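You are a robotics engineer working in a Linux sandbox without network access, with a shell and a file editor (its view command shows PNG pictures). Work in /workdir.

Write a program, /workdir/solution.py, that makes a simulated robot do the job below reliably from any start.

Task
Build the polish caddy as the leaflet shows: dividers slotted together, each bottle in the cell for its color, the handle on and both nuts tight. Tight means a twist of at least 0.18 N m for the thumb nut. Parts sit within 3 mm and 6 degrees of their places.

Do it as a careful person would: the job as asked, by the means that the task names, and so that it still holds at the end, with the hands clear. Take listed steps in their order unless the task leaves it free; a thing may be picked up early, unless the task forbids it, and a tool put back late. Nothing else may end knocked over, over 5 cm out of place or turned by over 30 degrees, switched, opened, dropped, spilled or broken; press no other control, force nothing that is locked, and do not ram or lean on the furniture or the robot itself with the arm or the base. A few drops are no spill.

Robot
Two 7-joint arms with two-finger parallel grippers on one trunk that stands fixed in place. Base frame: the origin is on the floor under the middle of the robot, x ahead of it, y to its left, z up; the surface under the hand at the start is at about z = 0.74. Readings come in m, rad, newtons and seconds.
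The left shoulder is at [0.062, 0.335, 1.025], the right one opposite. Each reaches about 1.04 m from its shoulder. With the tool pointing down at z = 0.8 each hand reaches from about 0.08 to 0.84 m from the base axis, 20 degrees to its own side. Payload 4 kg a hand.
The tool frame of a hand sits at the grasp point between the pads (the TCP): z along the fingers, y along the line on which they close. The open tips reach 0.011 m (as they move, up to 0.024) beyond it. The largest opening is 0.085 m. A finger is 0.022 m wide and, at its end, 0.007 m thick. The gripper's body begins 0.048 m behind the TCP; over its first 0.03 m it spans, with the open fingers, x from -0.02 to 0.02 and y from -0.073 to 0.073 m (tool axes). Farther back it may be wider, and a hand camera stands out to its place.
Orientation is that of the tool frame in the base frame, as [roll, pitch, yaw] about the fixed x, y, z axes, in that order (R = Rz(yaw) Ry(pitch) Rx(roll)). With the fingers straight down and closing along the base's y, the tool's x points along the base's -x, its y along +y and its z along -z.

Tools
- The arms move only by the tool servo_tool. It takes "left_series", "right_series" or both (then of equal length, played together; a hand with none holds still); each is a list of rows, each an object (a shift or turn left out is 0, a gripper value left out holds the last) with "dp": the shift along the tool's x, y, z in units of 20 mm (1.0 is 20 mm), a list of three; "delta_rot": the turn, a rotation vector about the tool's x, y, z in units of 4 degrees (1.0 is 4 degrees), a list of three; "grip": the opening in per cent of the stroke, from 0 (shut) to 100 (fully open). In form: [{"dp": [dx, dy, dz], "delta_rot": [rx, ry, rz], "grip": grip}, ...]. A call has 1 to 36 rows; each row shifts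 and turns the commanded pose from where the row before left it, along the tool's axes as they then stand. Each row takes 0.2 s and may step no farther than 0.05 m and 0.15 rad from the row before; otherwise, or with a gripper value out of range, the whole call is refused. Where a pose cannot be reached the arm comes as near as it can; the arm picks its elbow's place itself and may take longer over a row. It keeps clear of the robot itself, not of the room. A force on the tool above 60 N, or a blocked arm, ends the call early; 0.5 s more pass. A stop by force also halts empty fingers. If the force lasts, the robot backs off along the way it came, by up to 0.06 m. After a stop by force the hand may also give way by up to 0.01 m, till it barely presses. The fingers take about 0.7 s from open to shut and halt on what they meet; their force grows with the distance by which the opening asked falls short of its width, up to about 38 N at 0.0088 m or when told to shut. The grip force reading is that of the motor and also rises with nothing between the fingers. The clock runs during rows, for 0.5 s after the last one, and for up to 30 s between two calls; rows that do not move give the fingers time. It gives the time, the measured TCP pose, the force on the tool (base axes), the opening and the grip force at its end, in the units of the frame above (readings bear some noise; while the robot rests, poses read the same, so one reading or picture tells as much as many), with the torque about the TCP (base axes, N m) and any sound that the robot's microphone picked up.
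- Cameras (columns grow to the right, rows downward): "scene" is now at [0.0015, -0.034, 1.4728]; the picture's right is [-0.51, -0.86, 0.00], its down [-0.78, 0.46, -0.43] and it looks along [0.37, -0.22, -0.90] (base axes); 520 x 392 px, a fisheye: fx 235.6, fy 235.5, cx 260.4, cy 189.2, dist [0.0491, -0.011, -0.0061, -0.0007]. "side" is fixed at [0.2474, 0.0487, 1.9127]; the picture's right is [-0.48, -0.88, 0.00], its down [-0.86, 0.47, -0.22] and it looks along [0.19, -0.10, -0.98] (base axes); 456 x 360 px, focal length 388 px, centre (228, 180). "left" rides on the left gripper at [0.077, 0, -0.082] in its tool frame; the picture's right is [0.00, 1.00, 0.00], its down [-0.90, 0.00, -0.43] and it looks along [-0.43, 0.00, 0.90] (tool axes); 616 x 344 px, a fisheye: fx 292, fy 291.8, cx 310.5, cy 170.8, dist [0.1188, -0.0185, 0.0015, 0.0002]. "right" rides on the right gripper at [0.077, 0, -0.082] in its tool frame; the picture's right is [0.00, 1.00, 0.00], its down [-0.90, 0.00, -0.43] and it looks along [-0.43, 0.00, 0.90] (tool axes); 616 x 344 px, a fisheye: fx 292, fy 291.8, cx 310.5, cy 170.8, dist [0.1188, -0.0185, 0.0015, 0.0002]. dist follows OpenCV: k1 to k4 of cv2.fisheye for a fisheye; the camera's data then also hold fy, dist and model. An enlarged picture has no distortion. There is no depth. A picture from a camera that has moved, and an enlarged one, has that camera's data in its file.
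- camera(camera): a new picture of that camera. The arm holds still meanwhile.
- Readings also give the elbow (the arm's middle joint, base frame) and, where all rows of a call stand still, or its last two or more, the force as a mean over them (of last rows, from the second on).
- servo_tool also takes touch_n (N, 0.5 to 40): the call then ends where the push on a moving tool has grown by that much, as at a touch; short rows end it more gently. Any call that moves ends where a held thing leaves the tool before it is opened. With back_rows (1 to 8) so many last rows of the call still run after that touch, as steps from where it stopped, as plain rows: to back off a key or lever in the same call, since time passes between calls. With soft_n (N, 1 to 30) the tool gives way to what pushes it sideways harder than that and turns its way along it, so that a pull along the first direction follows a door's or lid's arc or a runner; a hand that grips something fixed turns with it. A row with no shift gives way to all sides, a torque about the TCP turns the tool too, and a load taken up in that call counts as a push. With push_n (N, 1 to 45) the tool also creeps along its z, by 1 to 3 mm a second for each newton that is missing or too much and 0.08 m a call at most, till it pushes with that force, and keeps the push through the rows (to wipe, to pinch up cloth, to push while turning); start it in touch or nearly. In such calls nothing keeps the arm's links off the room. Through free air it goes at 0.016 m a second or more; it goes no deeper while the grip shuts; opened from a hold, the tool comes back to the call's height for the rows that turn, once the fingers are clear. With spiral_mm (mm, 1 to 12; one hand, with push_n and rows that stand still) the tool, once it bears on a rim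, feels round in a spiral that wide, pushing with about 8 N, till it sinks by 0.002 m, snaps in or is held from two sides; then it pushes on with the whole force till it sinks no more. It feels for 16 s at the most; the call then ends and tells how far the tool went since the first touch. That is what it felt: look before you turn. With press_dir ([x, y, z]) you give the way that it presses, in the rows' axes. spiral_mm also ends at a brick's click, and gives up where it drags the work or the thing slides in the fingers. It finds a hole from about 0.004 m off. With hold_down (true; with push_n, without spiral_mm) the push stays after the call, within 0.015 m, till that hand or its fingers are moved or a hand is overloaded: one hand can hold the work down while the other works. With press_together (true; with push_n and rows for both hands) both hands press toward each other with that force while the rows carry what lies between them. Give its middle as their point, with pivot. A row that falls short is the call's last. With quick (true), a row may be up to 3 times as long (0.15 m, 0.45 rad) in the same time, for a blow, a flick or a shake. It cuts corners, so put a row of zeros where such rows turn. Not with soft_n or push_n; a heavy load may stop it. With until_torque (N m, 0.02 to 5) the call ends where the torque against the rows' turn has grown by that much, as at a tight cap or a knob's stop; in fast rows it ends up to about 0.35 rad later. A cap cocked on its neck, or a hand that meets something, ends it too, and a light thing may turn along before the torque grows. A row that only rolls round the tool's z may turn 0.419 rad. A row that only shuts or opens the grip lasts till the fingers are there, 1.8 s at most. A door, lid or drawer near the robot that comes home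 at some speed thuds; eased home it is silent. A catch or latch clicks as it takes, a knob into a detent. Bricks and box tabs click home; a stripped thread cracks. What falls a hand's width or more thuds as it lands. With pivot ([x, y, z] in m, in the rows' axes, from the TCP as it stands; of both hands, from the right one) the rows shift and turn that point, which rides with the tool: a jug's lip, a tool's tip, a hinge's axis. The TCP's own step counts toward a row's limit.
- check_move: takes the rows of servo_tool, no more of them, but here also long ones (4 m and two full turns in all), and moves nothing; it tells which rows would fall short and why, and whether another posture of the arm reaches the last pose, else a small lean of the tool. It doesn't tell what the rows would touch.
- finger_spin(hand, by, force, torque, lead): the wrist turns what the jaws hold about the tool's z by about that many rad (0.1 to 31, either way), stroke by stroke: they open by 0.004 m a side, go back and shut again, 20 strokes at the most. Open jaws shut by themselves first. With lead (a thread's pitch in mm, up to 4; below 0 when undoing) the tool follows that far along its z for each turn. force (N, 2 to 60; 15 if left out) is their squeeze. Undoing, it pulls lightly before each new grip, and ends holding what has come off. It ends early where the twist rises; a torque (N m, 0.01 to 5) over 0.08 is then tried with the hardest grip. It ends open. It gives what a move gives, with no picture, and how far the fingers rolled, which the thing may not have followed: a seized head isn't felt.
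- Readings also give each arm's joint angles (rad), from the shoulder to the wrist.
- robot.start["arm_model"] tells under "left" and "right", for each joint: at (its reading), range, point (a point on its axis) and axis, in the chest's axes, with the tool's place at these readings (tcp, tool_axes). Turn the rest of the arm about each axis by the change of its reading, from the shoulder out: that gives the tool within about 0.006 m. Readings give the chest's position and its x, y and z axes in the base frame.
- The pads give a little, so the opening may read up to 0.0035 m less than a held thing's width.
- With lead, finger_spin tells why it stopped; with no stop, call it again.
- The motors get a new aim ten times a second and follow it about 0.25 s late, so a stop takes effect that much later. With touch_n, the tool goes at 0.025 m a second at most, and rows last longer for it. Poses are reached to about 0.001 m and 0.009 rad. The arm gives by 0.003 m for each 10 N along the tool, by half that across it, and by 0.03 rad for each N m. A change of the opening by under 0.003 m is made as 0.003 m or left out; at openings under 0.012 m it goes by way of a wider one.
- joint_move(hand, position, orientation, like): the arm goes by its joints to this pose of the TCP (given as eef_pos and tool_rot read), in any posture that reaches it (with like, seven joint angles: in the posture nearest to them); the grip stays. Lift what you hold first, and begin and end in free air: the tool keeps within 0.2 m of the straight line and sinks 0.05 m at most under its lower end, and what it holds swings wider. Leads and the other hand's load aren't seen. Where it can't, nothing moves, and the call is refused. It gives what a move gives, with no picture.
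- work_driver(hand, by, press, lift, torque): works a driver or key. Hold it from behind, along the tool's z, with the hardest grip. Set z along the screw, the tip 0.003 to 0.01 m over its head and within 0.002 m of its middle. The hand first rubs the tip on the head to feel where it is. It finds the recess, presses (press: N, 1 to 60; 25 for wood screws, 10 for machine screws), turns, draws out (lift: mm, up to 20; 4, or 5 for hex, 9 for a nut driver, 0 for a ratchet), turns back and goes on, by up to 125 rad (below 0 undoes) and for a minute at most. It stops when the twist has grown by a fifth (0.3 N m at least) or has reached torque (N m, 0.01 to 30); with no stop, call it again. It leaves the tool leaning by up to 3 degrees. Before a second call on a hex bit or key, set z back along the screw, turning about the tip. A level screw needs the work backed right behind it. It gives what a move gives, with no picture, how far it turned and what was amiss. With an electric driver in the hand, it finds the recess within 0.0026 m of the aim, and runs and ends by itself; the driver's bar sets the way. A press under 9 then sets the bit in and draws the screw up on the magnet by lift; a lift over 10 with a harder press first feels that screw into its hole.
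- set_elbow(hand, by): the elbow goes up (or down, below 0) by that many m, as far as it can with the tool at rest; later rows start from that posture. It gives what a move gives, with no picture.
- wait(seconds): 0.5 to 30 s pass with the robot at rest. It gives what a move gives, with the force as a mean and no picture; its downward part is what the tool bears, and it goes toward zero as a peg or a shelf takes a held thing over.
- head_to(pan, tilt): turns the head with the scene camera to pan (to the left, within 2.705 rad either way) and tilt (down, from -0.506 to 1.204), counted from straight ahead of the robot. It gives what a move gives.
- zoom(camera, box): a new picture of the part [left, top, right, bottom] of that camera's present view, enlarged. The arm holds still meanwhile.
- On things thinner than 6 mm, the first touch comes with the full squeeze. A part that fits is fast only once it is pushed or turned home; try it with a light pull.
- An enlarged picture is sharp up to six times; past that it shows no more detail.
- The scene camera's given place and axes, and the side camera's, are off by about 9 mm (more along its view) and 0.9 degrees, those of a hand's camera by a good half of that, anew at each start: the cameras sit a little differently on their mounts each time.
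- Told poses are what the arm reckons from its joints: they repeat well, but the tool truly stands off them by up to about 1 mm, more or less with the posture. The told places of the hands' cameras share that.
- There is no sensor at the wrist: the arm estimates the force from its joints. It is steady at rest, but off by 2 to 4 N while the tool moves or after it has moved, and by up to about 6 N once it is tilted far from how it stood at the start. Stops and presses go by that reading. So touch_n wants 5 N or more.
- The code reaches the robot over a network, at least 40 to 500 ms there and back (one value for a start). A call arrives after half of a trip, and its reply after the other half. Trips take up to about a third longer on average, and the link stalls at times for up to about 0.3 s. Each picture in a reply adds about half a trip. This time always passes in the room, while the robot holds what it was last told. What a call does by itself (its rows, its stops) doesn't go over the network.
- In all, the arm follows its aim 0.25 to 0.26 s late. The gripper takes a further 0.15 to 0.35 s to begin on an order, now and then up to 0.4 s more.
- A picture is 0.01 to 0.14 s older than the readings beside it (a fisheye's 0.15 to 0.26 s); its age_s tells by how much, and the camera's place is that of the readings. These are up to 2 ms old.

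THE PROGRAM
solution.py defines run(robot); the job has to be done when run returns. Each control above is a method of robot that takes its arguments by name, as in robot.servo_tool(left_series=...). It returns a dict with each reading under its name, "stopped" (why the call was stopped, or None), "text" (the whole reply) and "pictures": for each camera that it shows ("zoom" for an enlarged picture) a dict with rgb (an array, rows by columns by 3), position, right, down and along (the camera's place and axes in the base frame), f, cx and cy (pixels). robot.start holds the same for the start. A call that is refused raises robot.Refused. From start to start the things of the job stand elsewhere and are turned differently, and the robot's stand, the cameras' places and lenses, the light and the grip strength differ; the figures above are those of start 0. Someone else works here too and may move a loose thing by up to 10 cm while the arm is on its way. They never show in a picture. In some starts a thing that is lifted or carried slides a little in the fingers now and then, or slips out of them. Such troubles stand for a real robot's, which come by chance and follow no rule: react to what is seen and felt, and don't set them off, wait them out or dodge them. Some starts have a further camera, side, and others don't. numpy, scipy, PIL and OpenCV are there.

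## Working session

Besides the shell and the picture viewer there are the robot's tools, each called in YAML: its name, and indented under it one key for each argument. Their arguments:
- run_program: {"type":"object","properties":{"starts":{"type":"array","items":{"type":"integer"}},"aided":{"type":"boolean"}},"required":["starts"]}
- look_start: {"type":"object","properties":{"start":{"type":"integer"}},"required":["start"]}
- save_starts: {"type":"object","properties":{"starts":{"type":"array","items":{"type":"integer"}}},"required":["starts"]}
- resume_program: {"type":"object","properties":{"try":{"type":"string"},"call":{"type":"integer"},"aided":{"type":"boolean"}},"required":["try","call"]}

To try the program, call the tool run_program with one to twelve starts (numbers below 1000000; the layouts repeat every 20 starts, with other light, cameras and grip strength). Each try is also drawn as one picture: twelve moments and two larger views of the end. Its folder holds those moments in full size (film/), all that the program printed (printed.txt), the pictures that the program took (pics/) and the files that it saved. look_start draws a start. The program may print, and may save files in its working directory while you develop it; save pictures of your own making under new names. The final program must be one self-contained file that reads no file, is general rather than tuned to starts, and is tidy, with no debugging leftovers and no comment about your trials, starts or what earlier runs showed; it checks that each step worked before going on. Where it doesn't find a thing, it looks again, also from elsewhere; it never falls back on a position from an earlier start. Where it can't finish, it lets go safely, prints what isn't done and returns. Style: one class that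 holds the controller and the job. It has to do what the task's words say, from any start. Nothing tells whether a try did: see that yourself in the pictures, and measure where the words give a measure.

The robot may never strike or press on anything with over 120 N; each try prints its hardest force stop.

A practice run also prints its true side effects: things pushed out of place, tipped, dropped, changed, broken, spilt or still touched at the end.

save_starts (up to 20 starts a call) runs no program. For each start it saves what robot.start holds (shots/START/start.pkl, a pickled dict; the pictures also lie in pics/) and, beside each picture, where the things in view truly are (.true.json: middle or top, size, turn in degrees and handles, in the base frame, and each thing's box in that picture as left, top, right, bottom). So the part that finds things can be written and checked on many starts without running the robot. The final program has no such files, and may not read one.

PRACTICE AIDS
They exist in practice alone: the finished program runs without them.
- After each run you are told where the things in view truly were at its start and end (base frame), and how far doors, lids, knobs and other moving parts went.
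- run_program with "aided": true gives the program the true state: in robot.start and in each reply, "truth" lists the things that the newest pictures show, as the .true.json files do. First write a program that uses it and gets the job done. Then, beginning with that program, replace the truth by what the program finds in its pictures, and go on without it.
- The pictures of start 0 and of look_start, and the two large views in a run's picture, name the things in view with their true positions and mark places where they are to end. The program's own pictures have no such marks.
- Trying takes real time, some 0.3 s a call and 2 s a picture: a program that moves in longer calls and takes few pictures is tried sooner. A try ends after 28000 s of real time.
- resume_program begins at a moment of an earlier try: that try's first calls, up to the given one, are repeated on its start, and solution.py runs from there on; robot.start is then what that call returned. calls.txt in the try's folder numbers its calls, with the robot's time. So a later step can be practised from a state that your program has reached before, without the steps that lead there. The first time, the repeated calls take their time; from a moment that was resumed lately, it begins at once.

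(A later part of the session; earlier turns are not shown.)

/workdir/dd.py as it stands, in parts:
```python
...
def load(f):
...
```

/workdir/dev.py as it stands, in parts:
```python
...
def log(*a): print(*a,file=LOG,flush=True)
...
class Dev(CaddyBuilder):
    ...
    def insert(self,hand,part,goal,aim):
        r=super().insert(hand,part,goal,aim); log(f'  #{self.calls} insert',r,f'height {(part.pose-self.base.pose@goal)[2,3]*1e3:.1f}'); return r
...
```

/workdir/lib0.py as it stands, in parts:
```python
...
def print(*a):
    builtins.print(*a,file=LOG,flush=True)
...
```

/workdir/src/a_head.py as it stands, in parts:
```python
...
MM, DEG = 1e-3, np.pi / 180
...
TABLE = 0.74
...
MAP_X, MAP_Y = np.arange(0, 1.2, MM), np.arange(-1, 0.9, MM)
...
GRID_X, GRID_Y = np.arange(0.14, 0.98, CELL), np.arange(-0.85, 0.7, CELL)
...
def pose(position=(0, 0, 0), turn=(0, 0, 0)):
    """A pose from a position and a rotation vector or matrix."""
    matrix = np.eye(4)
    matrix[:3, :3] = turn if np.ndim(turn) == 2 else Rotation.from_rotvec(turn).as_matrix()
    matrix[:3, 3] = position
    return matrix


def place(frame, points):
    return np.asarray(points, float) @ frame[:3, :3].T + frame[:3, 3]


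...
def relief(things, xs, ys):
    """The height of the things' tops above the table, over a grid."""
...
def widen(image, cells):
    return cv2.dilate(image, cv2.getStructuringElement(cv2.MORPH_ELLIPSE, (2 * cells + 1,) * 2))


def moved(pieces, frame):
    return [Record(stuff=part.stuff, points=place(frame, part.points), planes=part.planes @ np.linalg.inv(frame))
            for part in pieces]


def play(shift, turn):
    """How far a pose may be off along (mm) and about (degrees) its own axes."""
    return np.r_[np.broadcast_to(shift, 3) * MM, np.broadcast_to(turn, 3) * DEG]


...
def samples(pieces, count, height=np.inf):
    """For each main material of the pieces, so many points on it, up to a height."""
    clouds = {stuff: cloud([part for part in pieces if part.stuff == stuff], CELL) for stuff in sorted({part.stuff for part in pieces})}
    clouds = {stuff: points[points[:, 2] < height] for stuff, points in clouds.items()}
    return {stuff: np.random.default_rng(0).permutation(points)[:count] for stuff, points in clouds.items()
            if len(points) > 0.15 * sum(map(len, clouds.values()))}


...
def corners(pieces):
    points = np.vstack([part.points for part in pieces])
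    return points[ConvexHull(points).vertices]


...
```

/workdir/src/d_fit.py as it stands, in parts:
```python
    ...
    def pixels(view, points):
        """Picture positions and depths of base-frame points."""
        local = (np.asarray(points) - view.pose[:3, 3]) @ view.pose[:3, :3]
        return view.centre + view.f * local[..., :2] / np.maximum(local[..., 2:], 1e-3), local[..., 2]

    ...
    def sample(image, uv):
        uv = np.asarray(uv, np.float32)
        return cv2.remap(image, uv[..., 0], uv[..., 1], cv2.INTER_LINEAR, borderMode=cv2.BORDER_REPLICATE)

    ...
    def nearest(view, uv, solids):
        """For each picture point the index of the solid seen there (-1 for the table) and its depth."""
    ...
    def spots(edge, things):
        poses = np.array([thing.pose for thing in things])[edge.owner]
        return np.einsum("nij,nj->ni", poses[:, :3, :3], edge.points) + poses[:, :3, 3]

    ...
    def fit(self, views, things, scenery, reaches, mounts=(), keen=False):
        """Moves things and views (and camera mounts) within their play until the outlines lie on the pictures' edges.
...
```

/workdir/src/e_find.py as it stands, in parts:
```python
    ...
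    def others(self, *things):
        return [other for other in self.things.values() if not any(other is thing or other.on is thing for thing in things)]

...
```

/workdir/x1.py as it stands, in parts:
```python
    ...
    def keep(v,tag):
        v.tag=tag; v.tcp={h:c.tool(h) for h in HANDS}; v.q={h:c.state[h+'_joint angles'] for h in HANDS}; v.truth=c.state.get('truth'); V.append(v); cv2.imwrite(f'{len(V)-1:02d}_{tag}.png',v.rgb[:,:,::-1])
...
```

```bash
cd /workdir; cat u29.py; cat dd.py; cat x5.py; cat lg.sh; cat ev.py; ls runs | tail -30
```

```text
from dd import *
import time
from multiprocessing import Pool
class R(CaddyBuilder):
    def novelty(self, view, earlier, part):
        before = self.sample(earlier.rgb, self.pixels(earlier, view.spots)[0])
        now, before = (np.log(cv2.GaussianBlur(np.float32(rgb), (0, 0), 1) + 12) for rgb in (view.rgb, before))
        now -= np.median(now - before)
        change = np.maximum(now - widen(before, 1), -widen(-before, 1) - now).max(2)
        for solid in self.solids(view, [part]):
            cv2.fillConvexPoly(change, cv2.convexHull(np.int32(solid.uv)), 1)
        return np.clip(change / 0.06 - 0.3, 0, 1)
    def hunches(self, views, evidence, clouds):
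        def agreement(stuff, points):
            total = sum(self.sample(image, self.pixels(view, points)[0]) for view, image in zip(views, evidence[stuff]))
            return (total[..., 0] / np.maximum(total[..., 1], 2)) ** 2 * (points[..., 2] > TABLE - 3 * MM)
        def score(turns, middles):
            return sum(agreement(stuff, (points - middle) @ turns.inv().as_matrix() + middles[:, None]).mean(1) for stuff, points in clouds.items()) / len(clouds)
        chance, count = np.random.default_rng(0), 500
        stuff, points = list(clouds.items())[-1]
        middle = np.vstack(list(clouds.values())).mean(0); size = np.linalg.norm(points - middle, axis=1).max()
        scatter = chance.uniform((GRID_X[0], GRID_Y[0], TABLE), (GRID_X[-1], GRID_Y[-1], TABLE + 0.1), (700, 700, 3))
        odds = np.float64(agreement(stuff, scatter).ravel()) ** 3 + 1e-12
        turns = Rotation.random(count, chance)
        middles = chance.choice(scatter.reshape(-1, 3), count, p=odds / odds.sum()) - turns.apply(chance.choice(points, count) - middle)
        best = score(turns, middles)
        for step in np.geomspace(12 * MM, MM, 150):
            turned, shifted = Rotation.from_rotvec(chance.normal(0, step / size, (count, 3))) * turns, middles + chance.normal(0, step/2, (count, 3))
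            values = score(turned, shifted); better = values > best
            if better.any(): turns[better], middles[better], best[better] = turned[better], shifted[better], values[better]
        return [(best[k], pose(middles[k], turns[k].as_matrix()) @ pose(-middle)) for k in np.argsort(-best)]
    def poise(self, views, part, frame, reach):
        middle = pose(corners(part.pieces).mean(0))
        body = Record(pieces=moved(part.pieces, np.linalg.inv(middle)), pose=frame @ middle, play=play(15, 20))
        self.fit([Record(**{**vars(view),'play':play(1,0.1)}) for view in views], [body], self.others(part), np.geomspace(reach, 1.2 * MM, 6), keen=True)
        body.pose = body.pose @ np.linalg.inv(middle)
        return body
def gap(part,a,b):
    P=samples(part.pieces,200); P=np.vstack(list(P.values())); A,B=place(a,P),place(b,P)
    return np.linalg.norm(A[:,None]-B[None],axis=2).min(1).mean()
def one(key):
    s,k=key.split('.'); c,part,D=load(f'runs/026_start{s}/drop{k}.pkl'); c.__class__=R; t0=time.time()
    clouds=samples(part.pieces,80); views=D['after']; ev={st:[] for st in clouds}
    for v,b in zip(views,D['before']):
        for st in clouds:
            e=c.evidence(v,st,[]); e[...,0]*=c.novelty(v,b,part); ev[st].append(cv2.GaussianBlur(e,(0,0),1.5))
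    H=c.hunches(views,ev,clouds); t1=time.time(); keep=[]
    for sc,f in H[:200]:
        if len(keep)<5 and all(gap(part,f,g)>0.0045 for _,g in keep): keep.append((sc,f))
    mid=pose(corners(part.pieces).mean(0)); flip=mid@pose(turn=(np.pi,0,0))@np.linalg.inv(mid)
    res=[]
    for sc,f in keep:
        b=c.poise(D['near'],part,f,8*MM); res.append((b.match,b.seen,sc,b.pose))
    m,seen,sc,f=max(res,key=lambda r:r[0]*r[2]**.5); b=c.poise(D['near'],part,f@flip,4*MM); b0=c.poise(D['near'],part,f,3*MM)
    best=max((b,b0),key=lambda t:t.match); f=best.pose
    ims=[]
    for v in D['near']:
        ctr=place(f,mid[:3,3]); uv,d=c.pixels(v,ctr); h=(np.abs(corners(part.pieces)-mid[:3,3]).max()*1.3+0.01)*v.f/d; M=np.array([[1,0,h-uv[0]],[0,1,h-uv[1]]])*(170/2/h)
        im=cv2.warpAffine(v.rgb[:,:,::-1],M,(170,170))
        for p in part.pieces:
            u=c.pixels(v,place(f,p.points))[0]@M[:,:2].T+M[:,2]; cv2.polylines(im,[np.round(cv2.convexHull(u.astype(np.float32))*16).astype(np.int32)],True,(0,255,0),1,cv2.LINE_AA,4)
        ims.append(im)
    im=np.hstack(ims); cv2.putText(im,key,(2,12),0,0.45,(0,0,255),1)
    print(key,part.name,f'{t1-t0:.0f}+{time.time()-t1:.0f}s',' '.join(f'{sc:.2f}/{m:.2f}' for m,seen,sc,_ in res),f'-> {b0.match:.2f} flip {b.match:.2f} seen {best.seen:.0f}',flush=True)
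    return im
if __name__=='__main__':
    with Pool(2) as p: ims=p.map(one,sys.argv[1:],1)
    while len(ims)%3: ims.append(ims[0]*0)
    cv2.imwrite('/tmp/a.png',np.vstack([np.hstack(ims[k:k+3]) for k in range(0,len(ims),3)]))
import sys,pickle,glob,cv2,numpy as np
from solution import *
def load(f):
    D=pickle.load(open(f,'rb')); c=CaddyBuilder.__new__(CaddyBuilder)
    S=pickle.load(open(sorted(glob.glob(f.rsplit('/',1)[0]+'/state_*.pkl'),key=len)[0],'rb'))
    c.base=make_thing("base", base_pieces(), spins(30,np.pi)); c.rack=make_thing("rack", rack_pieces(),spins(30,np.pi,-np.pi)); c.strip=make_thing("handle's stand", strip_pieces(),spins(45,np.pi)); c.leaflet=make_thing('leaflet',leaflet_pieces(),[])
    c.parts=make_parts(c.rack,c.strip); c.held={}; c.shoulders,c.senses,c.mounts=S['shoulders'],S['senses'],S['mounts']
    allt={t.name:t for t in [c.base,c.rack,c.strip,c.leaflet]+c.parts}; c.things={}
    for n,t in D['things'].items(): allt[n].pose=t.pose; c.things[n]=allt[n]
    part=allt[D['name']]; part.pose=D['origin']; part.on=None; c.things[part.name]=part
    for p in c.parts:
        if p.name not in c.things: p.on=None
        elif p.on and np.abs(p.on.pose@p.offset-p.pose).max()>0.02: p.on=c.base; p.offset=np.linalg.inv(c.base.pose)@p.pose
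    for k in('before','after','near'):
        for v in D[k]: v.weight=1; v.play=play((3,3,7),0.3)
    return c,part,D

def slim(v): return Record(**{k:x for k,x in vars(v).items() if k not in('tints','likenesses','ground')},likenesses={})
class Dropper(Dev):
    def snapshot(self): return {n:Record(name=n,pose=t.pose) for n,t in self.things.items()}
    def drop(self,k,part,height,over):
        before=self.overview(); origin=part.pose; carrier=part.on
        plan=CaddyBuilder.plan(self,part); hand=plan.hand
        if not self.pick(part,plan): log('no pick',part.name); return
        if over:
            spot=self.base.pose@part.goal@plan.put
            spot=pose((*self.rng.uniform(-0.03,0.03,2),0),(0,0,0))@spot@pose(turn=(0,0,self.rng.uniform(-.5,.5)))
            self.travel(hand,lifted(spot,height)@np.linalg.inv(self.held[hand].hold))
        else: self.move(hand,lifted(self.tool(hand),height-0.03))
        if hand not in self.held: log('really lost')
        at=part.pose; self.held.pop(hand,None)
        self.grip(hand,self.state[hand+'_width']+0.006); self.grip(hand,0)
        del self.things[part.name]
        after=self.overview(); truth=[]
        c=np.r_[place(at,corners(part.pieces)).mean(0)[:2],TABLE+0.02]; m=0.2 if part.kind=='handle' or 'long' in part.name else 0.13
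        near=[]
        for n in ('scene','left','right'): near.append(self.look(n,c,m)); truth+=self.state.get('truth') or []
        self.shot(f'drop{k}_'+part.name.replace(' ','_'),near,[])
        pickle.dump(dict(name=part.name,origin=origin,at=at,height=height,over=over,before=[slim(v) for v in before],after=[slim(v) for v in after],near=[slim(v) for v in near],things=self.snapshot(),truth=self.truths),open(f'drop{k}.pkl','wb'))
        log('DROPPED',k,part.name,height,over,where(at))
    truths=None
    def call(self,control,**a):
        r=super().call(control,**a)
        if control=='zoom': self.truths=((self.truths or [])+[r.get('truth')])[-8:]
        return r
    def build(self):
        self.survey(); self.rng=rng=np.random.default_rng(int(self.base.pose[0,3]*1e6))
        P=self.parts; h=lambda: rng.uniform(0.02,0.11)
        mode=rng.integers(3)
        if mode==0: todo=[(P[0],h(),0),(P[3],0.08,1)]
        else:
            self.install(P[0])
            if mode==2: self.install(P[1])
            todo=[(P[mode],h(),0),(P[4],0.09,1)] if mode==1 else [(P[3],rng.uniform(0.04,0.1),1),(P[2],h(),0),(P[4],h(),0)]
        todo+=[(P[16],h(),0),(P[17],h(),0),(P[5+rng.integers(5)],h(),0),(P[10+rng.integers(5)],rng.uniform(0.06,0.1),1),(P[15],h(),0)]
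        for k,(part,height,over) in enumerate(todo):
            try: self.drop(k,part,height,over)
            except RuntimeError as e: log('skip',part.name,e)
def run(robot):
    c=Dropper(robot); t0=time.time()
    try: c.build()
    except Exception: log(traceback.format_exc()); print(traceback.format_exc()[-400:])
    log('END',c.state['time_s'],c.calls,time.time()-t0)
#!/bin/bash
# lg.sh RUN : condensed log
grep -v "  lower\|locate.*True" runs/$1/log.txt | sed -E 's/stopped in row ([0-9]+) \([a-z]+ hand\): the force on the tool changed.*/touch r\1/; s/ +/ /g; s/\[ /[/g' | cut -c1-${2:-190}
import sys,re,glob
# ev.py RUN [starts] : anomalies only
run=sys.argv[1]; fs=[f'runs/{run}_start{i}/log.txt' for i in sys.argv[2:]] or sorted(glob.glob(f'runs/{run}_start*/log.txt'),key=lambda f:int(re.search(r'start(\d+)',f)[1]))
for f in fs:
    out=[]; part=''; last=None; surveyed=False
    def add(s):
        global last
        if part!=last: out.append(f'|{part}:'); last=part
        out.append(s)
    for l in open(f):
        l=l.strip()
        if l.startswith('SURVEY'): surveyed=True
        if m:=re.match(r'PLAN #(\d+) t\d+ (.*) at .*?\) (\w)',l):
            p=m[2].replace(' bottle','').replace('short divider ','s').replace(' divider','').replace(' ','')
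            if p==part: add('again'+m[3].upper()+m[1])
            part=p
            if 'stop' in l: add('relay')
        elif m:=re.match(r'\[(\d+)\].*confirm (.*) False ([\d.]+)',l): add(f'c!{m[2].split()[0]}[{m[1]}]{m[3]}')
        elif m:=re.match(r'\[(\d+)\].*gauge FAIL base ([\d.]+).*body ([\d.]+)',l): add(f'g![{m[1]}]{m[2]}/{m[3]}')
        elif m:=re.match(r'#\d+ insert False height (.*)',l): add(f'ins!{float(m[1]):.0f}')
        elif 'LOST' in l: add('LOST'+l.split()[0]+l[l.index('('):].replace(' ',''))
        elif 'pick False' in l: add('pick!')
        elif 'sits False' in l: add('sits!')
        elif 'screw False' in l: add('screw!')
        elif m:=re.match(r'locate (.*) (True|False)',l):
            if surveyed or m[2]=='False': add(f'loc{"+" if m[2]=="True" else "!"}{m[1].split()[0]}')
        elif l.startswith('calibrate False'): add('cal!')
        elif l.startswith('TRAVEL') and 'False' in l: add('travel!')
        elif 'left the tool' in l: add('DROP'+l.split()[0])
        elif 'thud' in l or 'crack' in l: add('SOUND'+l.split()[0])
        elif l.startswith('#') and 'stopped' in l and 'changed' not in l: add('STOP'+l.split()[0])
        elif 'Traceback' in l: add('CRASH')
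        elif l.startswith('END'): out.append('END '+' '.join(x[:5] for x in l.split()[1:4]))
    s=' '.join(out); s=re.sub(r'( \S+)\1+',lambda m:m[1]+'*%d'%(len(m[0])//len(m[1])),s)
    print(re.search(r'start(\d+)',f)[1],s[:900])
024_start16
024_start17
024_start18
024_start19
024_start3
024_start5
025_start13
025_start21
025_start22
025_start23
025_start24
025_start25
025_start26
025_start27
025_start28
025_start29
025_start30
025_start31
026_start0
026_start1
026_start10
026_start11
026_start14
026_start2
026_start4
026_start5
026_start6
026_start7
026_start8
026_start9
```

```bash
cd /workdir; for r in 025_start29 024_start3 025_start13 025_start26; do echo == $r; grep -n "LOST" runs/$r/log.txt; done; ./lg.sh 025_start29 | awk '/LOST/{f=1} f' | head -40; cat runs/025_start29/printed.txt | tail -3; ./lg.sh 024_start3 | awk '/LOST/{f=1} f' | grep -v "gauge ok\|confirm.*True\|touch" | head -50
```

```text
== 025_start29
85:  #172 LOST short divider 2 (381.9,252.9,38.6,82.7) rack
224:  #450 LOST purple bottle (374.4,-268.0,30.5,10.7) None
== 024_start3
314:  #645 LOST red bottle (571.3,-236.8,112.1,13.1) None
364:  #752 LOST yellow bottle (428.1,-547.3,37.0,-25.0) None
457:  #965 LOST nut 1 (359.2,-299.4,104.5,10.1) None
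== 025_start13
108:  #201 LOST short divider 1 (618.0,26.7,163.2,15.1) None
== 025_start26
356:  #772 LOST handle (624.7,-59.4,27.6,88.3) base
 #172 LOST short divider 2 (381.9,252.9,38.6,82.7) rack
 #173 t295 right z81.5 hd83 w0.0 F[0.4, 0.6, -0.4] T[-0.21, -0.14, 0.04] stopped in row 5 (right hand): the held thing left the tool; the commanded pose is now the measured one 
 #173 pick False 0.0
 rest right [45. 64. -43. 53. 40. 74. 3.] [-62. 22. -22. 76. -18. 98. -62.]
PLAN #182 t307 short divider 2 at (382.7,253.0,8.0,-97.2) right lean 0 effort 4.9 
 [19] #187 confirm rack True 0.90/211 moved [-0.07 0.22 0.16]
 [20] #190 confirm rack True 0.81/206 moved [0.1 0.25 -0.22]
 #193 pick True 0.0029
 [21] #200 gauge ok base 0.74/1102 [-0.52 -0.57 0.32 -0.1 ] body 0.81/226 [-2.01 0.12 -0.78 -0.06 0.54 -0.02] rel [-0.57 -1.48 64.76 -0.02 -0.58 -0.17]
 [22] #207 gauge ok base 0.68/1034 [0.12 -0.06 0.46 -0.03] body 0.80/209 [0.01 0.02 -0.89 0.02 -0.3 0.07] rel [0.07 0.12 34.18 0.33 0.22 -0.22]
 [23] #217 gauge ok base 0.73/1097 [0.1 -0.42 0.63 0.01] body 0.77/177 [0.16 -0.01 0.41 -0.18 0.02 -0.07] rel [0.43 -0.01 20.31 -0.24 0.08 -0.27]
 #218 t366 right z56.2 hd2 w2.9 F[-0.9, -0.3, 1.3] T[-0.13, -0.02, 0.09] touch r6
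 #219 t367 right z56.1 hd2 w2.9 F[-0.2, -0.1, 0.7] T[-0.13, 0.0, 0.07] touch r1
 #219 insert True height 0.4
 TRUTH 220 short divider [0.47, -0.146, 0.773] -178.0 0
 [24] #225 gauge ok base 0.73/1209 [-0.26 0.26 0.09 -0.03] body 0.46/179 [0.26 -0.01 -2.29 -1. -0.02 -0.07] rel [0.01 -0.24 -2.43 -1.14 0.08 -0.04]
 sits True
 rest right [4. 34. -31. 104. 22. 48. -43.] [-57. 21. -14. 76. -20. 99. -60.]
PLAN #234 t383 short divider 3 at (319.7,144.6,8.0,-97.4) right lean 0 effort 4.5 
 [26] #239 confirm rack True 0.64/304 moved [0.77 -0.31 -0.27]
 [27] #242 confirm rack True 0.81/272 moved [-0.02 -0.49 0.11]
 #245 pick True 0.0029
 [28] #252 gauge ok base 0.72/1075 [-0.43 -0.46 0.12 0.05] body 0.79/188 [0.32 0.2 -1.59 -0.22 0.67 -0.05] rel [1.29 -0.31 64.85 -0.47 -0.7 0.16]
 [29] #259 gauge ok base 0.70/934 [0.25 -0.28 0.39 -0.04] body 0.70/199 [-0.06 -0.01 0.02 -0.18 -0.16 -0.03] rel [0.11 0.26 32.43 -0.46 0.24 0.41]
 [30] #273 gauge ok base 0.69/914 [-0.14 -0.19 0.33 0. ] body 0.76/185 [0.21 -0.04 -0.23 -0.33 -0.03 -0.12] rel [0.89 -0.38 20.77 -0.29 0.1 0.01]
 #274 t444 right z56.2 hd2 w2.9 F[1.3, 1.1, 1.8] T[-0.26, 0.11, 0.13] touch r6
 #275 t446 right z56.2 hd2 w2.9 F[1.4, 0.9, 2.0] T[-0.29, 0.11, 0.11] touch r2
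 #275 insert True height 1.0
 TRUTH 276 short divider [0.471, -0.186, 0.773] -178.0 0
 [31] #281 gauge ok base 0.72/1102 [0.23 -0.13 0.02 -0.06] body 0.64/158 [-0.11 0.14 1.07 -0.8 -0.33 0.19] rel [0.05 0.37 1.07 -0.83 -0.33 0.25]
 sits True
 rest right [1. 32. -27. 107. 18. 45. -35.] [-52. 21. -7. 76. -22. 100. -58.]
PLAN #290 t461 short divider 4 at (334.3,259.4,8.0,-97.5) right lean 0 effort 4.7 
 [33] #295 confirm rack True 0.88/225 moved [-0.1 -1.03 -0.1 ]
 [34] #298 confirm rack True 0.88/200 moved [0.05 0.08 -0.07]
 #301 pick True 0.0029
 [35] #308 gauge ok base 0.72/967 [-1.04 -1.42 -0.12 0.12] body 0.74/229 [-1.09 0.08 0.24 -0.1 -0.73 0.07] rel [-0.1 -2.17 63.21 0.05 0.76 -0.07]
 [36] #315 gauge ok base 0.70/894 [0.08 0.32 0.27 -0.04] body 0.73/216 [0.73 -0.01 -0.11 -0.43 0.97 -0.03] rel [0.76 0.67 33.18 0. -0.6 -0.12]
 [37] #329 gauge ok base 0.71/923 [0.08 0.27 0.66 -0.07] body 0.67/213 [-0.04 0.03 -0.22 -0.37 -0.32 -0.11] rel [-0.47 -0.87 23.53 -0.67 0.66 0. ]
 #329 insert False height 24.1
Stopped: no hand can take the purple bottle to its place.
Not done: purple bottle, blue bottle, white bottle, black bottle, red bottle, orange bottle, yellow bottle, green bottle, teal bottle, handle, nut 1, nut 2.
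 #645 LOST red bottle (571.3,-236.8,112.1,13.1) None
 #646 t764 right z189.1 hd13 w0.0 F[-0.1, 0.3, 0.7] T[0.13, 0.07, -0.07] stopped in row 8 (right hand): the held thing left the tool; the commanded pose is now the measured one 
 TRUTH 646 gel polish bottle [0.564, -0.366, 0.757] 172.0 90
 TRAVEL right False [-52.71 189. -20.1 -0.2 -0.03 18.25] [2. 35. -15. 81. 10. 65. -5.]
 [82] #655 confirm red bottle False 0.09/153 moved [0. 0. 0.]
PLAN #655 t772 red bottle at (573.1,-328.4,16.5,-9.7) right lean 40 effort 10.6 
 #666 pick True 0.0164
 #685 insert True height 0.1
 TRUTH 686 gel polish bottle [0.515, -0.048, 0.792] -17.0 0
 sits True
 rest right [62. 28. 30. 124. 2. -5. -25.] [-46. 20. 3. 78. -25. 100. -54.]
PLAN #699 t828 orange bottle at (367.1,-570.1,-0.0,4.5) right lean 0 effort 4.5 
 #709 pick True 0.0164
 #728 insert True height 0.4
 TRUTH 729 gel polish bottle [0.518, -0.089, 0.792] -103.0 0
 sits True
 rest right [12. 40. -28. 83. 20. 63. 3.] [-46. 20. 2. 78. -25. 100. -54.]
PLAN #742 t879 yellow bottle at (430.8,-550.7,0.0,4.7) right lean 0 effort 4.5 
 #752 pick True 0.0151
 #752 LOST yellow bottle (428.1,-547.3,37.0,-25.0) None
 #753 t898 right z114.0 hd-25 w0.0 F[-0.3, 0.7, -1.3] T[-0.21, 0.02, -0.11] stopped in row 1 (right hand): the held thing left the tool; the commanded pose is now the measured one 
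 TRUTH 753 gel polish bottle [0.384, -0.582, 0.757] -53.0 90
 TRAVEL right False [-367.39 222.98 55. 0.04 -0.12 71.42] [-37. 30. -8. 106. 6. 44. 0.]
 [98] #762 confirm yellow bottle False 0.00/86 moved [0. 0. 0.]
PLAN #762 t906 yellow bottle at (416.5,-559.5,16.5,-53.0) right lean 40 effort 12.4 
 #773 pick True 0.0164
 #792 insert True height 0.3
 TRUTH 793 gel polish bottle [0.517, -0.13, 0.792] 170.0 0
 sits True
 rest right [-21. 32. -44. 125. -52. -3. 87.] [-31. 21. 25. 78. -30. 103. -48.]
PLAN #806 t962 green bottle at (711.0,-261.4,-0.0,16.9) right lean 0 effort 4.9 
 #816 pick True 0.0164
 #835 insert True height 0.5
 TRUTH 836 gel polish bottle [0.518, -0.168, 0.792] 161.0 0
 sits True
PLAN #849 t1013 teal bottle at (413.6,-379.5,-0.0,-53.8) right lean 0 effort 4.5 
 #859 pick True 0.0164
 #878 insert True height 0.7
 TRUTH 879 gel polish bottle [0.52, -0.207, 0.792] -100.0 0
 sits True
PLAN #892 t1063 handle at (644.8,-149.5,8.0,90.1) right lean 0 effort 3.0 
 #902 pick True 0.0176
 #923 insert True height -0.3
 sits True
PLAN #937 t1119 nut 1 at (389.7,-252.2,-0.0,-14.9) right lean 15 effort 5.5 
 [125] #945 confirm nut 1 False 0.00/144 moved [0. -0. 0.]
 #945 pick False 0.0553
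PLAN #954 t1142 nut 1 at (359.3,-299.3,0.0,-0.9) right lean 15 effort 5.5 
 #965 pick True 0.0265
 #965 LOST nut 1 (359.2,-299.4,104.5,10.1) None
```

```bash
cd /workdir; python3 - <<'E'
from dd import *
c,part,D=load('runs/026_start0/drop1.pkl')
print(D['name'],[ (v.name,v.rgb.shape,round(v.f)) for v in D['after']+D['near']])
print(D['truth'][-1][:3])
for s in (0,1,2,4,5,6,7,8,10,11,14):
    print(s,end=': ')
    for f in sorted(glob.glob(f'runs/026_start{s}/drop*.pkl')):
        D=pickle.load(open(f,'rb')); print(f[-5],D['name'].replace(' divider','').replace(' bottle','').replace(' ',''),'*'*D['over'],end='; ')
    print()
E
```

```text
short divider 2 [('scene', (520, 520, 3), 524), ('scene', (520, 520, 3), 582), ('scene', (520, 520, 3), 556), ('left', (616, 616, 3), 419), ('right', (616, 616, 3), 418), ('scene', (520, 520, 3), 1392), ('left', (616, 616, 3), 1117), ('right', (616, 616, 3), 1961)]
[{'name': 'caddy base', 'centre': [0.365, -0.08, 0.759], 'size': [0.336, 0.095, 0.038], 'yaw': 89.0, 'tilt': 0, 'foot_top_z': [0.74, 0.778]}, {'name': 'long divider', 'centre': [0.365, -0.08, 0.773], 'size': [0.206, 0.003, 0.038], 'yaw': -91.0, 'tilt': 1, 'foot_top_z': [0.754, 0.792]}, {'name': 'short divider', 'centre': [0.556, 0.279, 0.767], 'size': [0.086, 0.003, 0.038], 'yaw': -84.0, 'tilt': 7, 'foot_top_z': [0.748, 0.786]}]
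0: 0 short3 *; 1 short2 ; 2 short4 ; 3 nut1 ; 4 nut2 ; 5 pink ; 6 teal *; 7 handle ; 
1: 0 short1 ; 1 short4 *; 2 nut1 ; 3 nut2 ; 4 blue ; 5 orange *; 6 handle ; 
2: 0 short3 *; 1 short2 ; 2 short4 ; 3 nut1 ; 4 nut2 ; 5 blue ; 6 green *; 7 handle ; 
4: 0 short3 *; 1 short2 ; 2 short4 ; 3 nut1 ; 4 nut2 ; 5 pink ; 6 green *; 7 handle ; 
5: 0 long ; 1 short3 *; 2 nut1 ; 3 nut2 ; 4 white ; 5 red *; 6 handle ; 
6: 0 short3 *; 1 short2 ; 2 short4 ; 3 nut1 ; 4 nut2 ; 5 pink ; 6 yellow *; 7 handle ; 
7: 0 short3 *; 2 short4 ; 3 nut1 ; 4 nut2 ; 5 pink ; 6 teal *; 7 handle ; 
8: 0 short1 ; 1 short4 *; 2 nut1 ; 3 nut2 ; 4 black ; 5 teal *; 6 handle ; 
10: 0 short3 *; 1 short2 ; 2 short4 ; 3 nut1 ; 4 nut2 ; 5 black ; 6 teal *; 7 handle ; 
11: 0 short1 ; 1 short4 *; 3 nut2 ; 4 pink ; 5 green *; 6 handle ; 
14: 0 short3 *; 1 short2 ; 2 short4 ; 3 nut1 ; 4 nut2 ; 5 pink ; 6 green *; 7 handle ; 
```

```bash
cd /workdir; cat > u30.py <<'E'
from dd import *
import time,os
from multiprocessing import Pool
def skin(pieces, count):
    hulls = [ConvexHull(part.points) for part in pieces]
    facets = np.vstack([hull.points[hull.simplices] for hull in hulls])
    areas = np.linalg.norm(np.cross(facets[:, 1] - facets[:, 0], facets[:, 2] - facets[:, 0]), axis=1)
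    drawn = np.searchsorted(np.cumsum(areas), (np.arange(count) + 0.5) * areas.sum() / count)
    shares = np.random.default_rng(0).dirichlet((1, 1, 1), count)
    return np.einsum("nk,nkc->nc", shares, facets[drawn]), np.vstack([hull.equations for hull in hulls])[drawn, :3]
def gap(part,a,b):
    P=skin(part.pieces,300)[0]; A,B=place(a,P[::4]),place(b,P)
    return np.linalg.norm(A[:,None]-B[None],axis=2).min(1).mean()
class R(CaddyBuilder):
    def clues(self, view, part):
        stuffs = [stuff for stuff in samples(part.pieces, 1)]
        likeness = np.max([self.likeness(view, stuff) for stuff in stuffs], axis=0)
        before = np.zeros_like(view.rgb)
        for earlier in part.sighting.views:
            if earlier.name == view.name:
                uv = np.float32(self.pixels(earlier, view.spots)[0])
                cv2.remap(earlier.rgb, uv, None, cv2.INTER_LINEAR, before, cv2.BORDER_TRANSPARENT)
                slack = int(view.f / earlier.f + 0.5)
        now, before = (np.log(cv2.GaussianBlur(np.float32(rgb), (0, 0), slack) + 12) for rgb in (view.rgb, before))
        now -= np.median(now - before)
        news = np.clip(np.maximum(now - widen(before, slack), -widen(-before, slack) - now).max(2) / 0.06 - 0.3, 0, 1)
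        uv = np.stack(np.meshgrid(*[np.arange(0, len(news), 2)] * 2), 2).reshape(-1, 2)
        solids = self.solids(view, self.others(part) + view.arms)
        index, depth = self.nearest(view, uv, solids)
        ghost = self.nearest(view, uv, self.solids(view, [Record(pieces=part.pieces, pose=part.sighting.pose)]))[1] < depth
        alike = np.array([solid.part.stuff in stuffs for solid in solids] + [False])[index]
        full = lambda a: cv2.resize(np.float32(a).reshape(len(news) // 2, -1), news.shape, interpolation=cv2.INTER_NEAREST)
        ghost, alike = widen(full(ghost), 2 * slack), widen(full(alike), 2 * slack)
        news = np.maximum(news, ghost)
        vote = (np.minimum(likeness / 0.4, 1) * news - 0.35) * (1 - ghost * alike)
        return np.float32(np.dstack([cv2.GaussianBlur(np.float32(vote), (0, 0), 1.5), full(depth)]))
    def hunches(self, views, part, low, high):
        images, chance, count = [self.clues(view, part) for view in views], np.random.default_rng(0), 400
        self.images=images
        points, normals = skin(part.pieces, 160); middle = points.mean(0); points -= middle
        size = np.linalg.norm(points, axis=1).max()
        heights = np.float32(relief(self.others(part), MAP_X, MAP_Y))
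        heights = cv2.erode(heights,np.ones((3,3)))
        def votes(spots, facing=None):
            total = 0
            for view, image in zip(views, images):
                uv, depth = self.pixels(view, spots)
                vote, limit = np.moveaxis(self.sample(image, uv), 2, 0)
                sight = view.pose[:3, 3] - spots.mean(1, keepdims=True) if facing is not None else None
                weight = 1 if facing is None else np.maximum(facing @ (sight / np.linalg.norm(sight, axis=2, keepdims=True)).transpose(0,2,1), 0)[...,0]
                total = total + vote * weight * (depth < limit + 4 * MM) * ((uv > 0) & (uv < len(image))).all(2)
            return total / len(views)
        def score(turns, middles):
            matrices = turns.inv().as_matrix(); spots = points @ matrices + middles[:, None]
            sunk = self.sample(heights, (spots[..., 1::-1] - (MAP_Y[0], MAP_X[0])) / MM) + TABLE - spots[..., 2]
            return 4 * votes(spots, normals @ matrices).mean(1) - np.clip(sunk / (3 * MM) - 0.3, 0, 1).mean(1) - np.clip(-sunk.max(1) / 0.04, 0, 1)
        scatter = chance.uniform(low, high, (500, 500, 3))
        odds = np.maximum(np.float64(votes(scatter)).ravel(), 0) ** 4 + 1e-12
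        turns = Rotation.random(count, chance)
        middles = chance.choice(scatter.reshape(-1, 3), count, p=odds / odds.sum()) - turns.apply(chance.choice(points, count))
        best = score(turns, middles)
        for step in np.geomspace(12 * MM, MM, 150):
            turned, shifted = Rotation.from_rotvec(chance.normal(0, step / size, (count, 3))) * turns, middles + chance.normal(0, step / 2, (count, 3))
            values = score(turned, shifted); better = values > best
            if better.any(): turns[better], middles[better], best[better] = turned[better], shifted[better], values[better]
        self.score=lambda f: score(Rotation.from_matrix(f[None,:3,:3]),place(f,middle)[None])[0]
        return [(best[k], pose(middles[k], turns[k].as_matrix()) @ pose(-middle)) for k in np.argsort(-best)]
    def poise(self, views, part, frame, reach):
        middle = pose(corners(part.pieces).mean(0))
        body = Record(pieces=moved(part.pieces, np.linalg.inv(middle)), pose=frame @ middle, play=play(15, 20))
        self.fit([Record(**{**vars(view),'play':play(1,0.1)}) for view in views], [body], self.others(part), np.geomspace(reach, 1.2 * MM, 5), keen=True)
        body.pose = body.pose @ np.linalg.inv(middle)
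        return body
def tile(c,part,f,views,images=None,S=130):
    ims=[]; mid=pose(corners(part.pieces).mean(0))
    for j,v in enumerate(views+views[:1]):
        ctr=place(f,mid[:3,3]); uv,d=c.pixels(v,ctr); h=(np.abs(corners(part.pieces)-mid[:3,3]).max()*1.3+0.01)*v.f/d; M=np.array([[1,0,h-uv[0]],[0,1,h-uv[1]]])*(S/2/h)
        src=v.rgb[:,:,::-1] if j<3 else np.uint8(np.clip(images[0][...,:1]*255+90,0,255)).repeat(3,2)
        im=cv2.warpAffine(src,M,(S,S))
        for p in part.pieces if j<3 else []:
            u=c.pixels(v,place(f,p.points))[0]@M[:,:2].T+M[:,2]; cv2.polylines(im,[np.round(cv2.convexHull(u.astype(np.float32))*16).astype(np.int32)],True,(0,255,0),1,cv2.LINE_AA,4)
        ims.append(im)
    return np.hstack(ims)
def one(key):
    s,k=key.split('.'); c,part,D=load(f'runs/026_start{s}/drop{k}.pkl'); c.__class__=R; t0=time.time()
    part.sighting=Record(views=D['before'],pose=D['origin']); del c.things[part.name]
    mid=pose(corners(part.pieces).mean(0)); ctr=lambda f: place(f,mid[:3,3])
    sc0,f0=c.hunches(D['after'],part,(GRID_X[0], GRID_Y[0], TABLE), (GRID_X[-1], GRID_Y[-1], TABLE + 0.1))[0]; t1=time.time()
    r=np.abs(corners(part.pieces)-mid[:3,3]).max()+0.01
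    H=c.hunches(D['near'],part,ctr(f0)-r,ctr(f0)+r); keep=[]
    for sc,f in H[:150]:
        if len(keep)<4 and all(gap(part,f,g)>0.0035 for _,g in keep): keep.append((sc,f))
    flip=mid@pose(turn=(np.pi,0,0))@np.linalg.inv(mid)
    res=[]
    for f in [f@t for sc,f in keep for t in (pose(),flip)]+[D['origin']]:
        b=c.poise(D['near'],part,f,5*MM); res.append((b.match,b.seen,c.score(b.pose),b.pose))
    m,seen,sc,f=max(res,key=lambda r:r[0]+r[2])
    im=tile(c,part,f,D['near'],c.images); cv2.putText(im,key,(2,12),0,0.45,(0,0,255),1)
    T=[t for tr in D['truth'] for t in tr or [] if t['name'].split()[-1]==part.name.split()[-2 if 'short' in part.name else -1]]
    e=min([(np.linalg.norm(ctr(f)[:2]-t['centre'][:2])*1e3,t['tilt']) for t in T]+[(999,0)])
    print(key,part.kind[:3],f'{t1-t0:.0f}+{time.time()-t1:.0f}s {sc0:.2f} d{np.linalg.norm(ctr(f)-ctr(f0))*1e3:.0f} |',' '.join(f'{sc*100:.0f}/{m*100:.0f}' for m,seen,sc,_ in res),f'-> {sc:.2f}/{m:.2f} tilt {np.degrees(np.arccos(f[2,2])):.0f}',f'err {e[0]:.0f} true {e[1]}' if e[0]<999 else '',flush=True)
    return im
if __name__=='__main__':
    with Pool(2) as p: ims=p.map(one,sys.argv[1:],1)
    while len(ims)%3: ims.append(ims[0]*0)
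    cv2.imwrite('/tmp/a.png',np.vstack([np.hstack(ims[k:k+3]) for k in range(0,len(ims),3)]))
E
OMP_NUM_THREADS=1 python3 u30.py 0.0 0.1 0.2 1.0 1.1 2.0 4.0 5.0 5.1 6.0 7.0 8.1 10.0 11.1 14.0 2.2 6.2 10.1 2>&1 | tail -30
```

```text
0.1 div 5+4s 0.04 d14 | 10/27 10/24 8/44 7/33 11/36 7/34 7/34 7/33 2/94 -> 0.02/0.94 tilt 6 err 1 true 7
0.0 div 5+4s 0.48 d3 | 69/79 70/88 70/88 69/79 62/58 48/88 69/79 70/88 -0/28 -> 0.70/0.88 tilt 15 err 0 true 15
0.2 div 5+4s 0.01 d9 | 2/55 -0/53 -2/46 -2/50 -8/55 -11/58 2/43 -4/43 1/95 -> 0.01/0.95 tilt 0 err 1 true 0
1.0 div 5+4s 0.01 d8 | 1/46 -2/46 -14/46 -14/47 -5/49 -10/55 -1/48 -2/51 0/95 -> 0.00/0.95 tilt 0 err 1 true 0
1.1 div 5+4s 0.37 d1 | 56/80 56/91 56/43 53/58 54/81 52/73 57/49 55/60 0/0 -> 0.56/0.91 tilt 135 err 1 true 135
2.0 div 5+4s 0.47 d1 | 56/92 58/85 58/86 56/91 56/92 58/87 54/55 53/54 -2/38 -> 0.56/0.92 tilt 84 err 1 true 84
4.0 div 5+4s 0.33 d9 | 29/10 31/11 40/10 25/11 23/15 27/12 36/15 25/16 0/11 -> 0.36/0.15 tilt 77 err 18 true 97
5.0 div 5+4s 0.02 d30 | -2/65 -2/73 -0/69 2/68 3/59 2/61 2/37 -0/35 -1/85 -> -0.01/0.85 tilt 1 err 0 true 0
5.1 div 4+4s 0.53 d2 | 68/72 66/79 59/47 49/47 61/26 60/25 57/49 61/53 -8/86 -> 0.66/0.79 tilt 89 err 0 true 89
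6.0 div 5+4s 0.15 d26 | 9/72 5/64 8/69 6/76 9/36 2/38 7/55 7/69 -0/34 -> 0.06/0.76 tilt 77 err 146 true 0
7.0 div 5+4s 0.57 d1 | 74/84 74/90 74/90 70/84 74/90 70/82 74/90 74/82 -9/95 -> 0.74/0.90 tilt 90 err 1 true 90
8.1 div 5+4s 0.40 d4 | 68/86 31/85 65/35 47/33 65/84 50/86 61/28 8/30 0/0 -> 0.68/0.86 tilt 90 err 2 true 90
10.0 div 5+4s 0.41 d6 | 59/47 43/56 59/77 42/86 39/86 59/77 38/34 41/33 -1/8 -> 0.59/0.77 tilt 180 err 1 true 0
11.1 div 4+4s 0.40 d4 | 53/17 40/16 50/16 31/14 48/11 35/11 41/19 49/17 0/0 -> 0.53/0.17 tilt 83 err 11 true 101
14.0 div 5+4s 0.42 d3 | 11/24 10/22 8/50 1/67 11/25 9/20 6/31 4/31 -3/24 -> 0.01/0.67 tilt 106 err 123 true 0
2.2 div 5+3s 0.00 d240 | 0/0 -2/0 0/0 -1/0 0/0 -2/0 0/0 0/0 0/82 -> 0.00/0.82 tilt 0 err 1 true 0
6.2 div 5+4s 0.07 d10 | 11/31 4/30 8/41 5/42 9/35 6/35 7/50 5/48 -3/41 -> 0.07/0.50 tilt 25 err 22 true 11
10.1 div 5+4s 0.10 d32 | 17/24 8/25 16/18 8/17 16/28 11/31 18/20 5/20 4/60 -> 0.04/0.60 tilt 5 err 6 true 11
```

View /tmp/a.png

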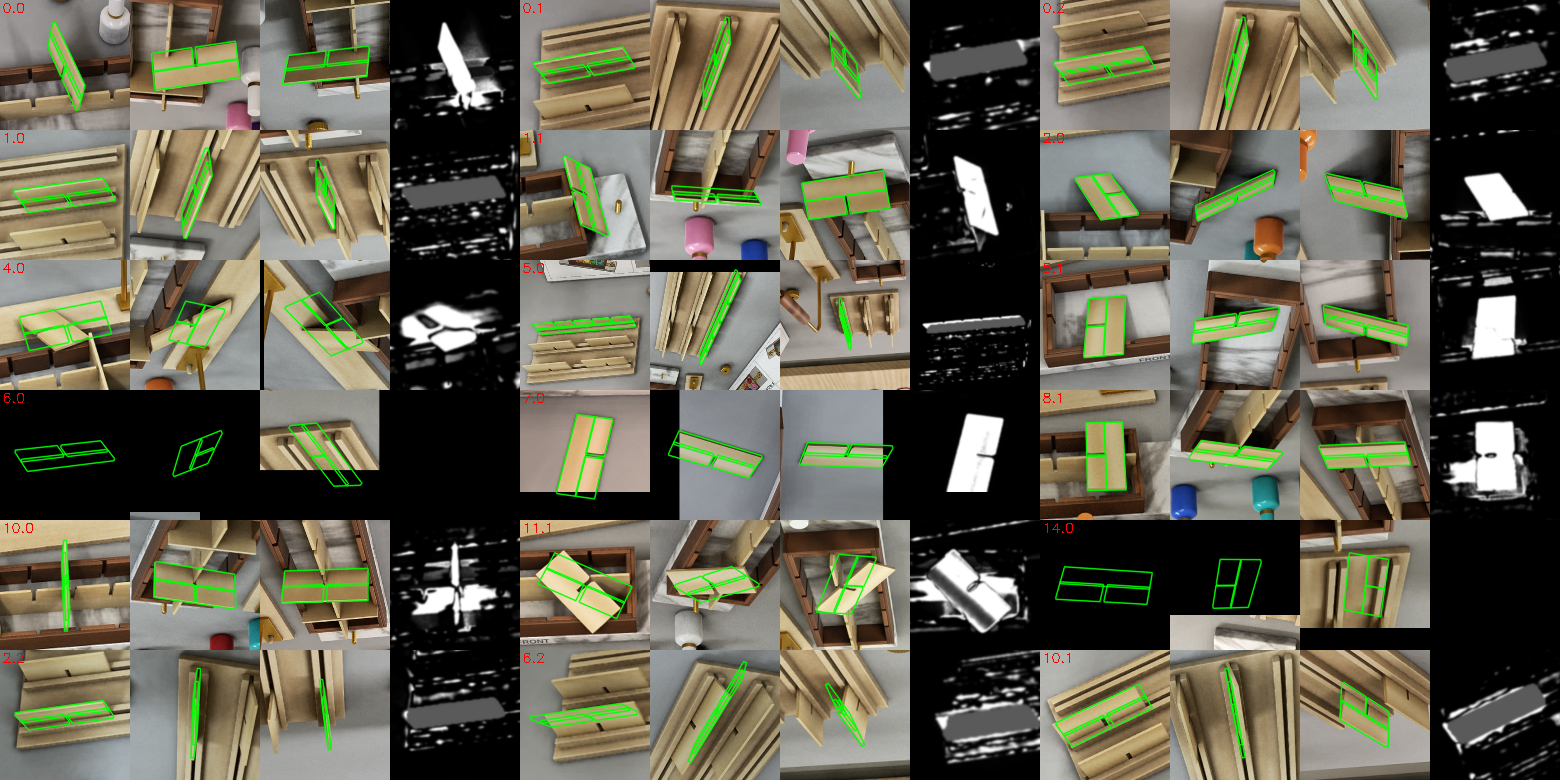

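```bash
cd /workdir; cat > /tmp/t.py <<'E'
import sys; sys.path.insert(0,'/workdir')
from u30 import *
rows=[]
for key in sys.argv[1:]:
    s,k=key.split('.'); c,part,D=load(f'runs/026_start{s}/drop{k}.pkl'); c.__class__=R
    part.sighting=Record(views=D['before'],pose=D['origin']); del c.things[part.name]
    ims=[]
    for j in (0,3):
        v=D['after'][j]; e=c.clues(v,part)
        ims+=[cv2.resize(x,(260,260),interpolation=cv2.INTER_AREA) for x in (D['before'][j].rgb[:,:,::-1],v.rgb[:,:,::-1],np.uint8(np.clip(e[...,:1]*255+90,0,255)).repeat(3,2))]
    rows.append(np.hstack(ims))
cv2.imwrite('/tmp/a.png',np.vstack(rows))
E
python3 /tmp/t.py 14.0 6.0
```

```text
(no output)
```

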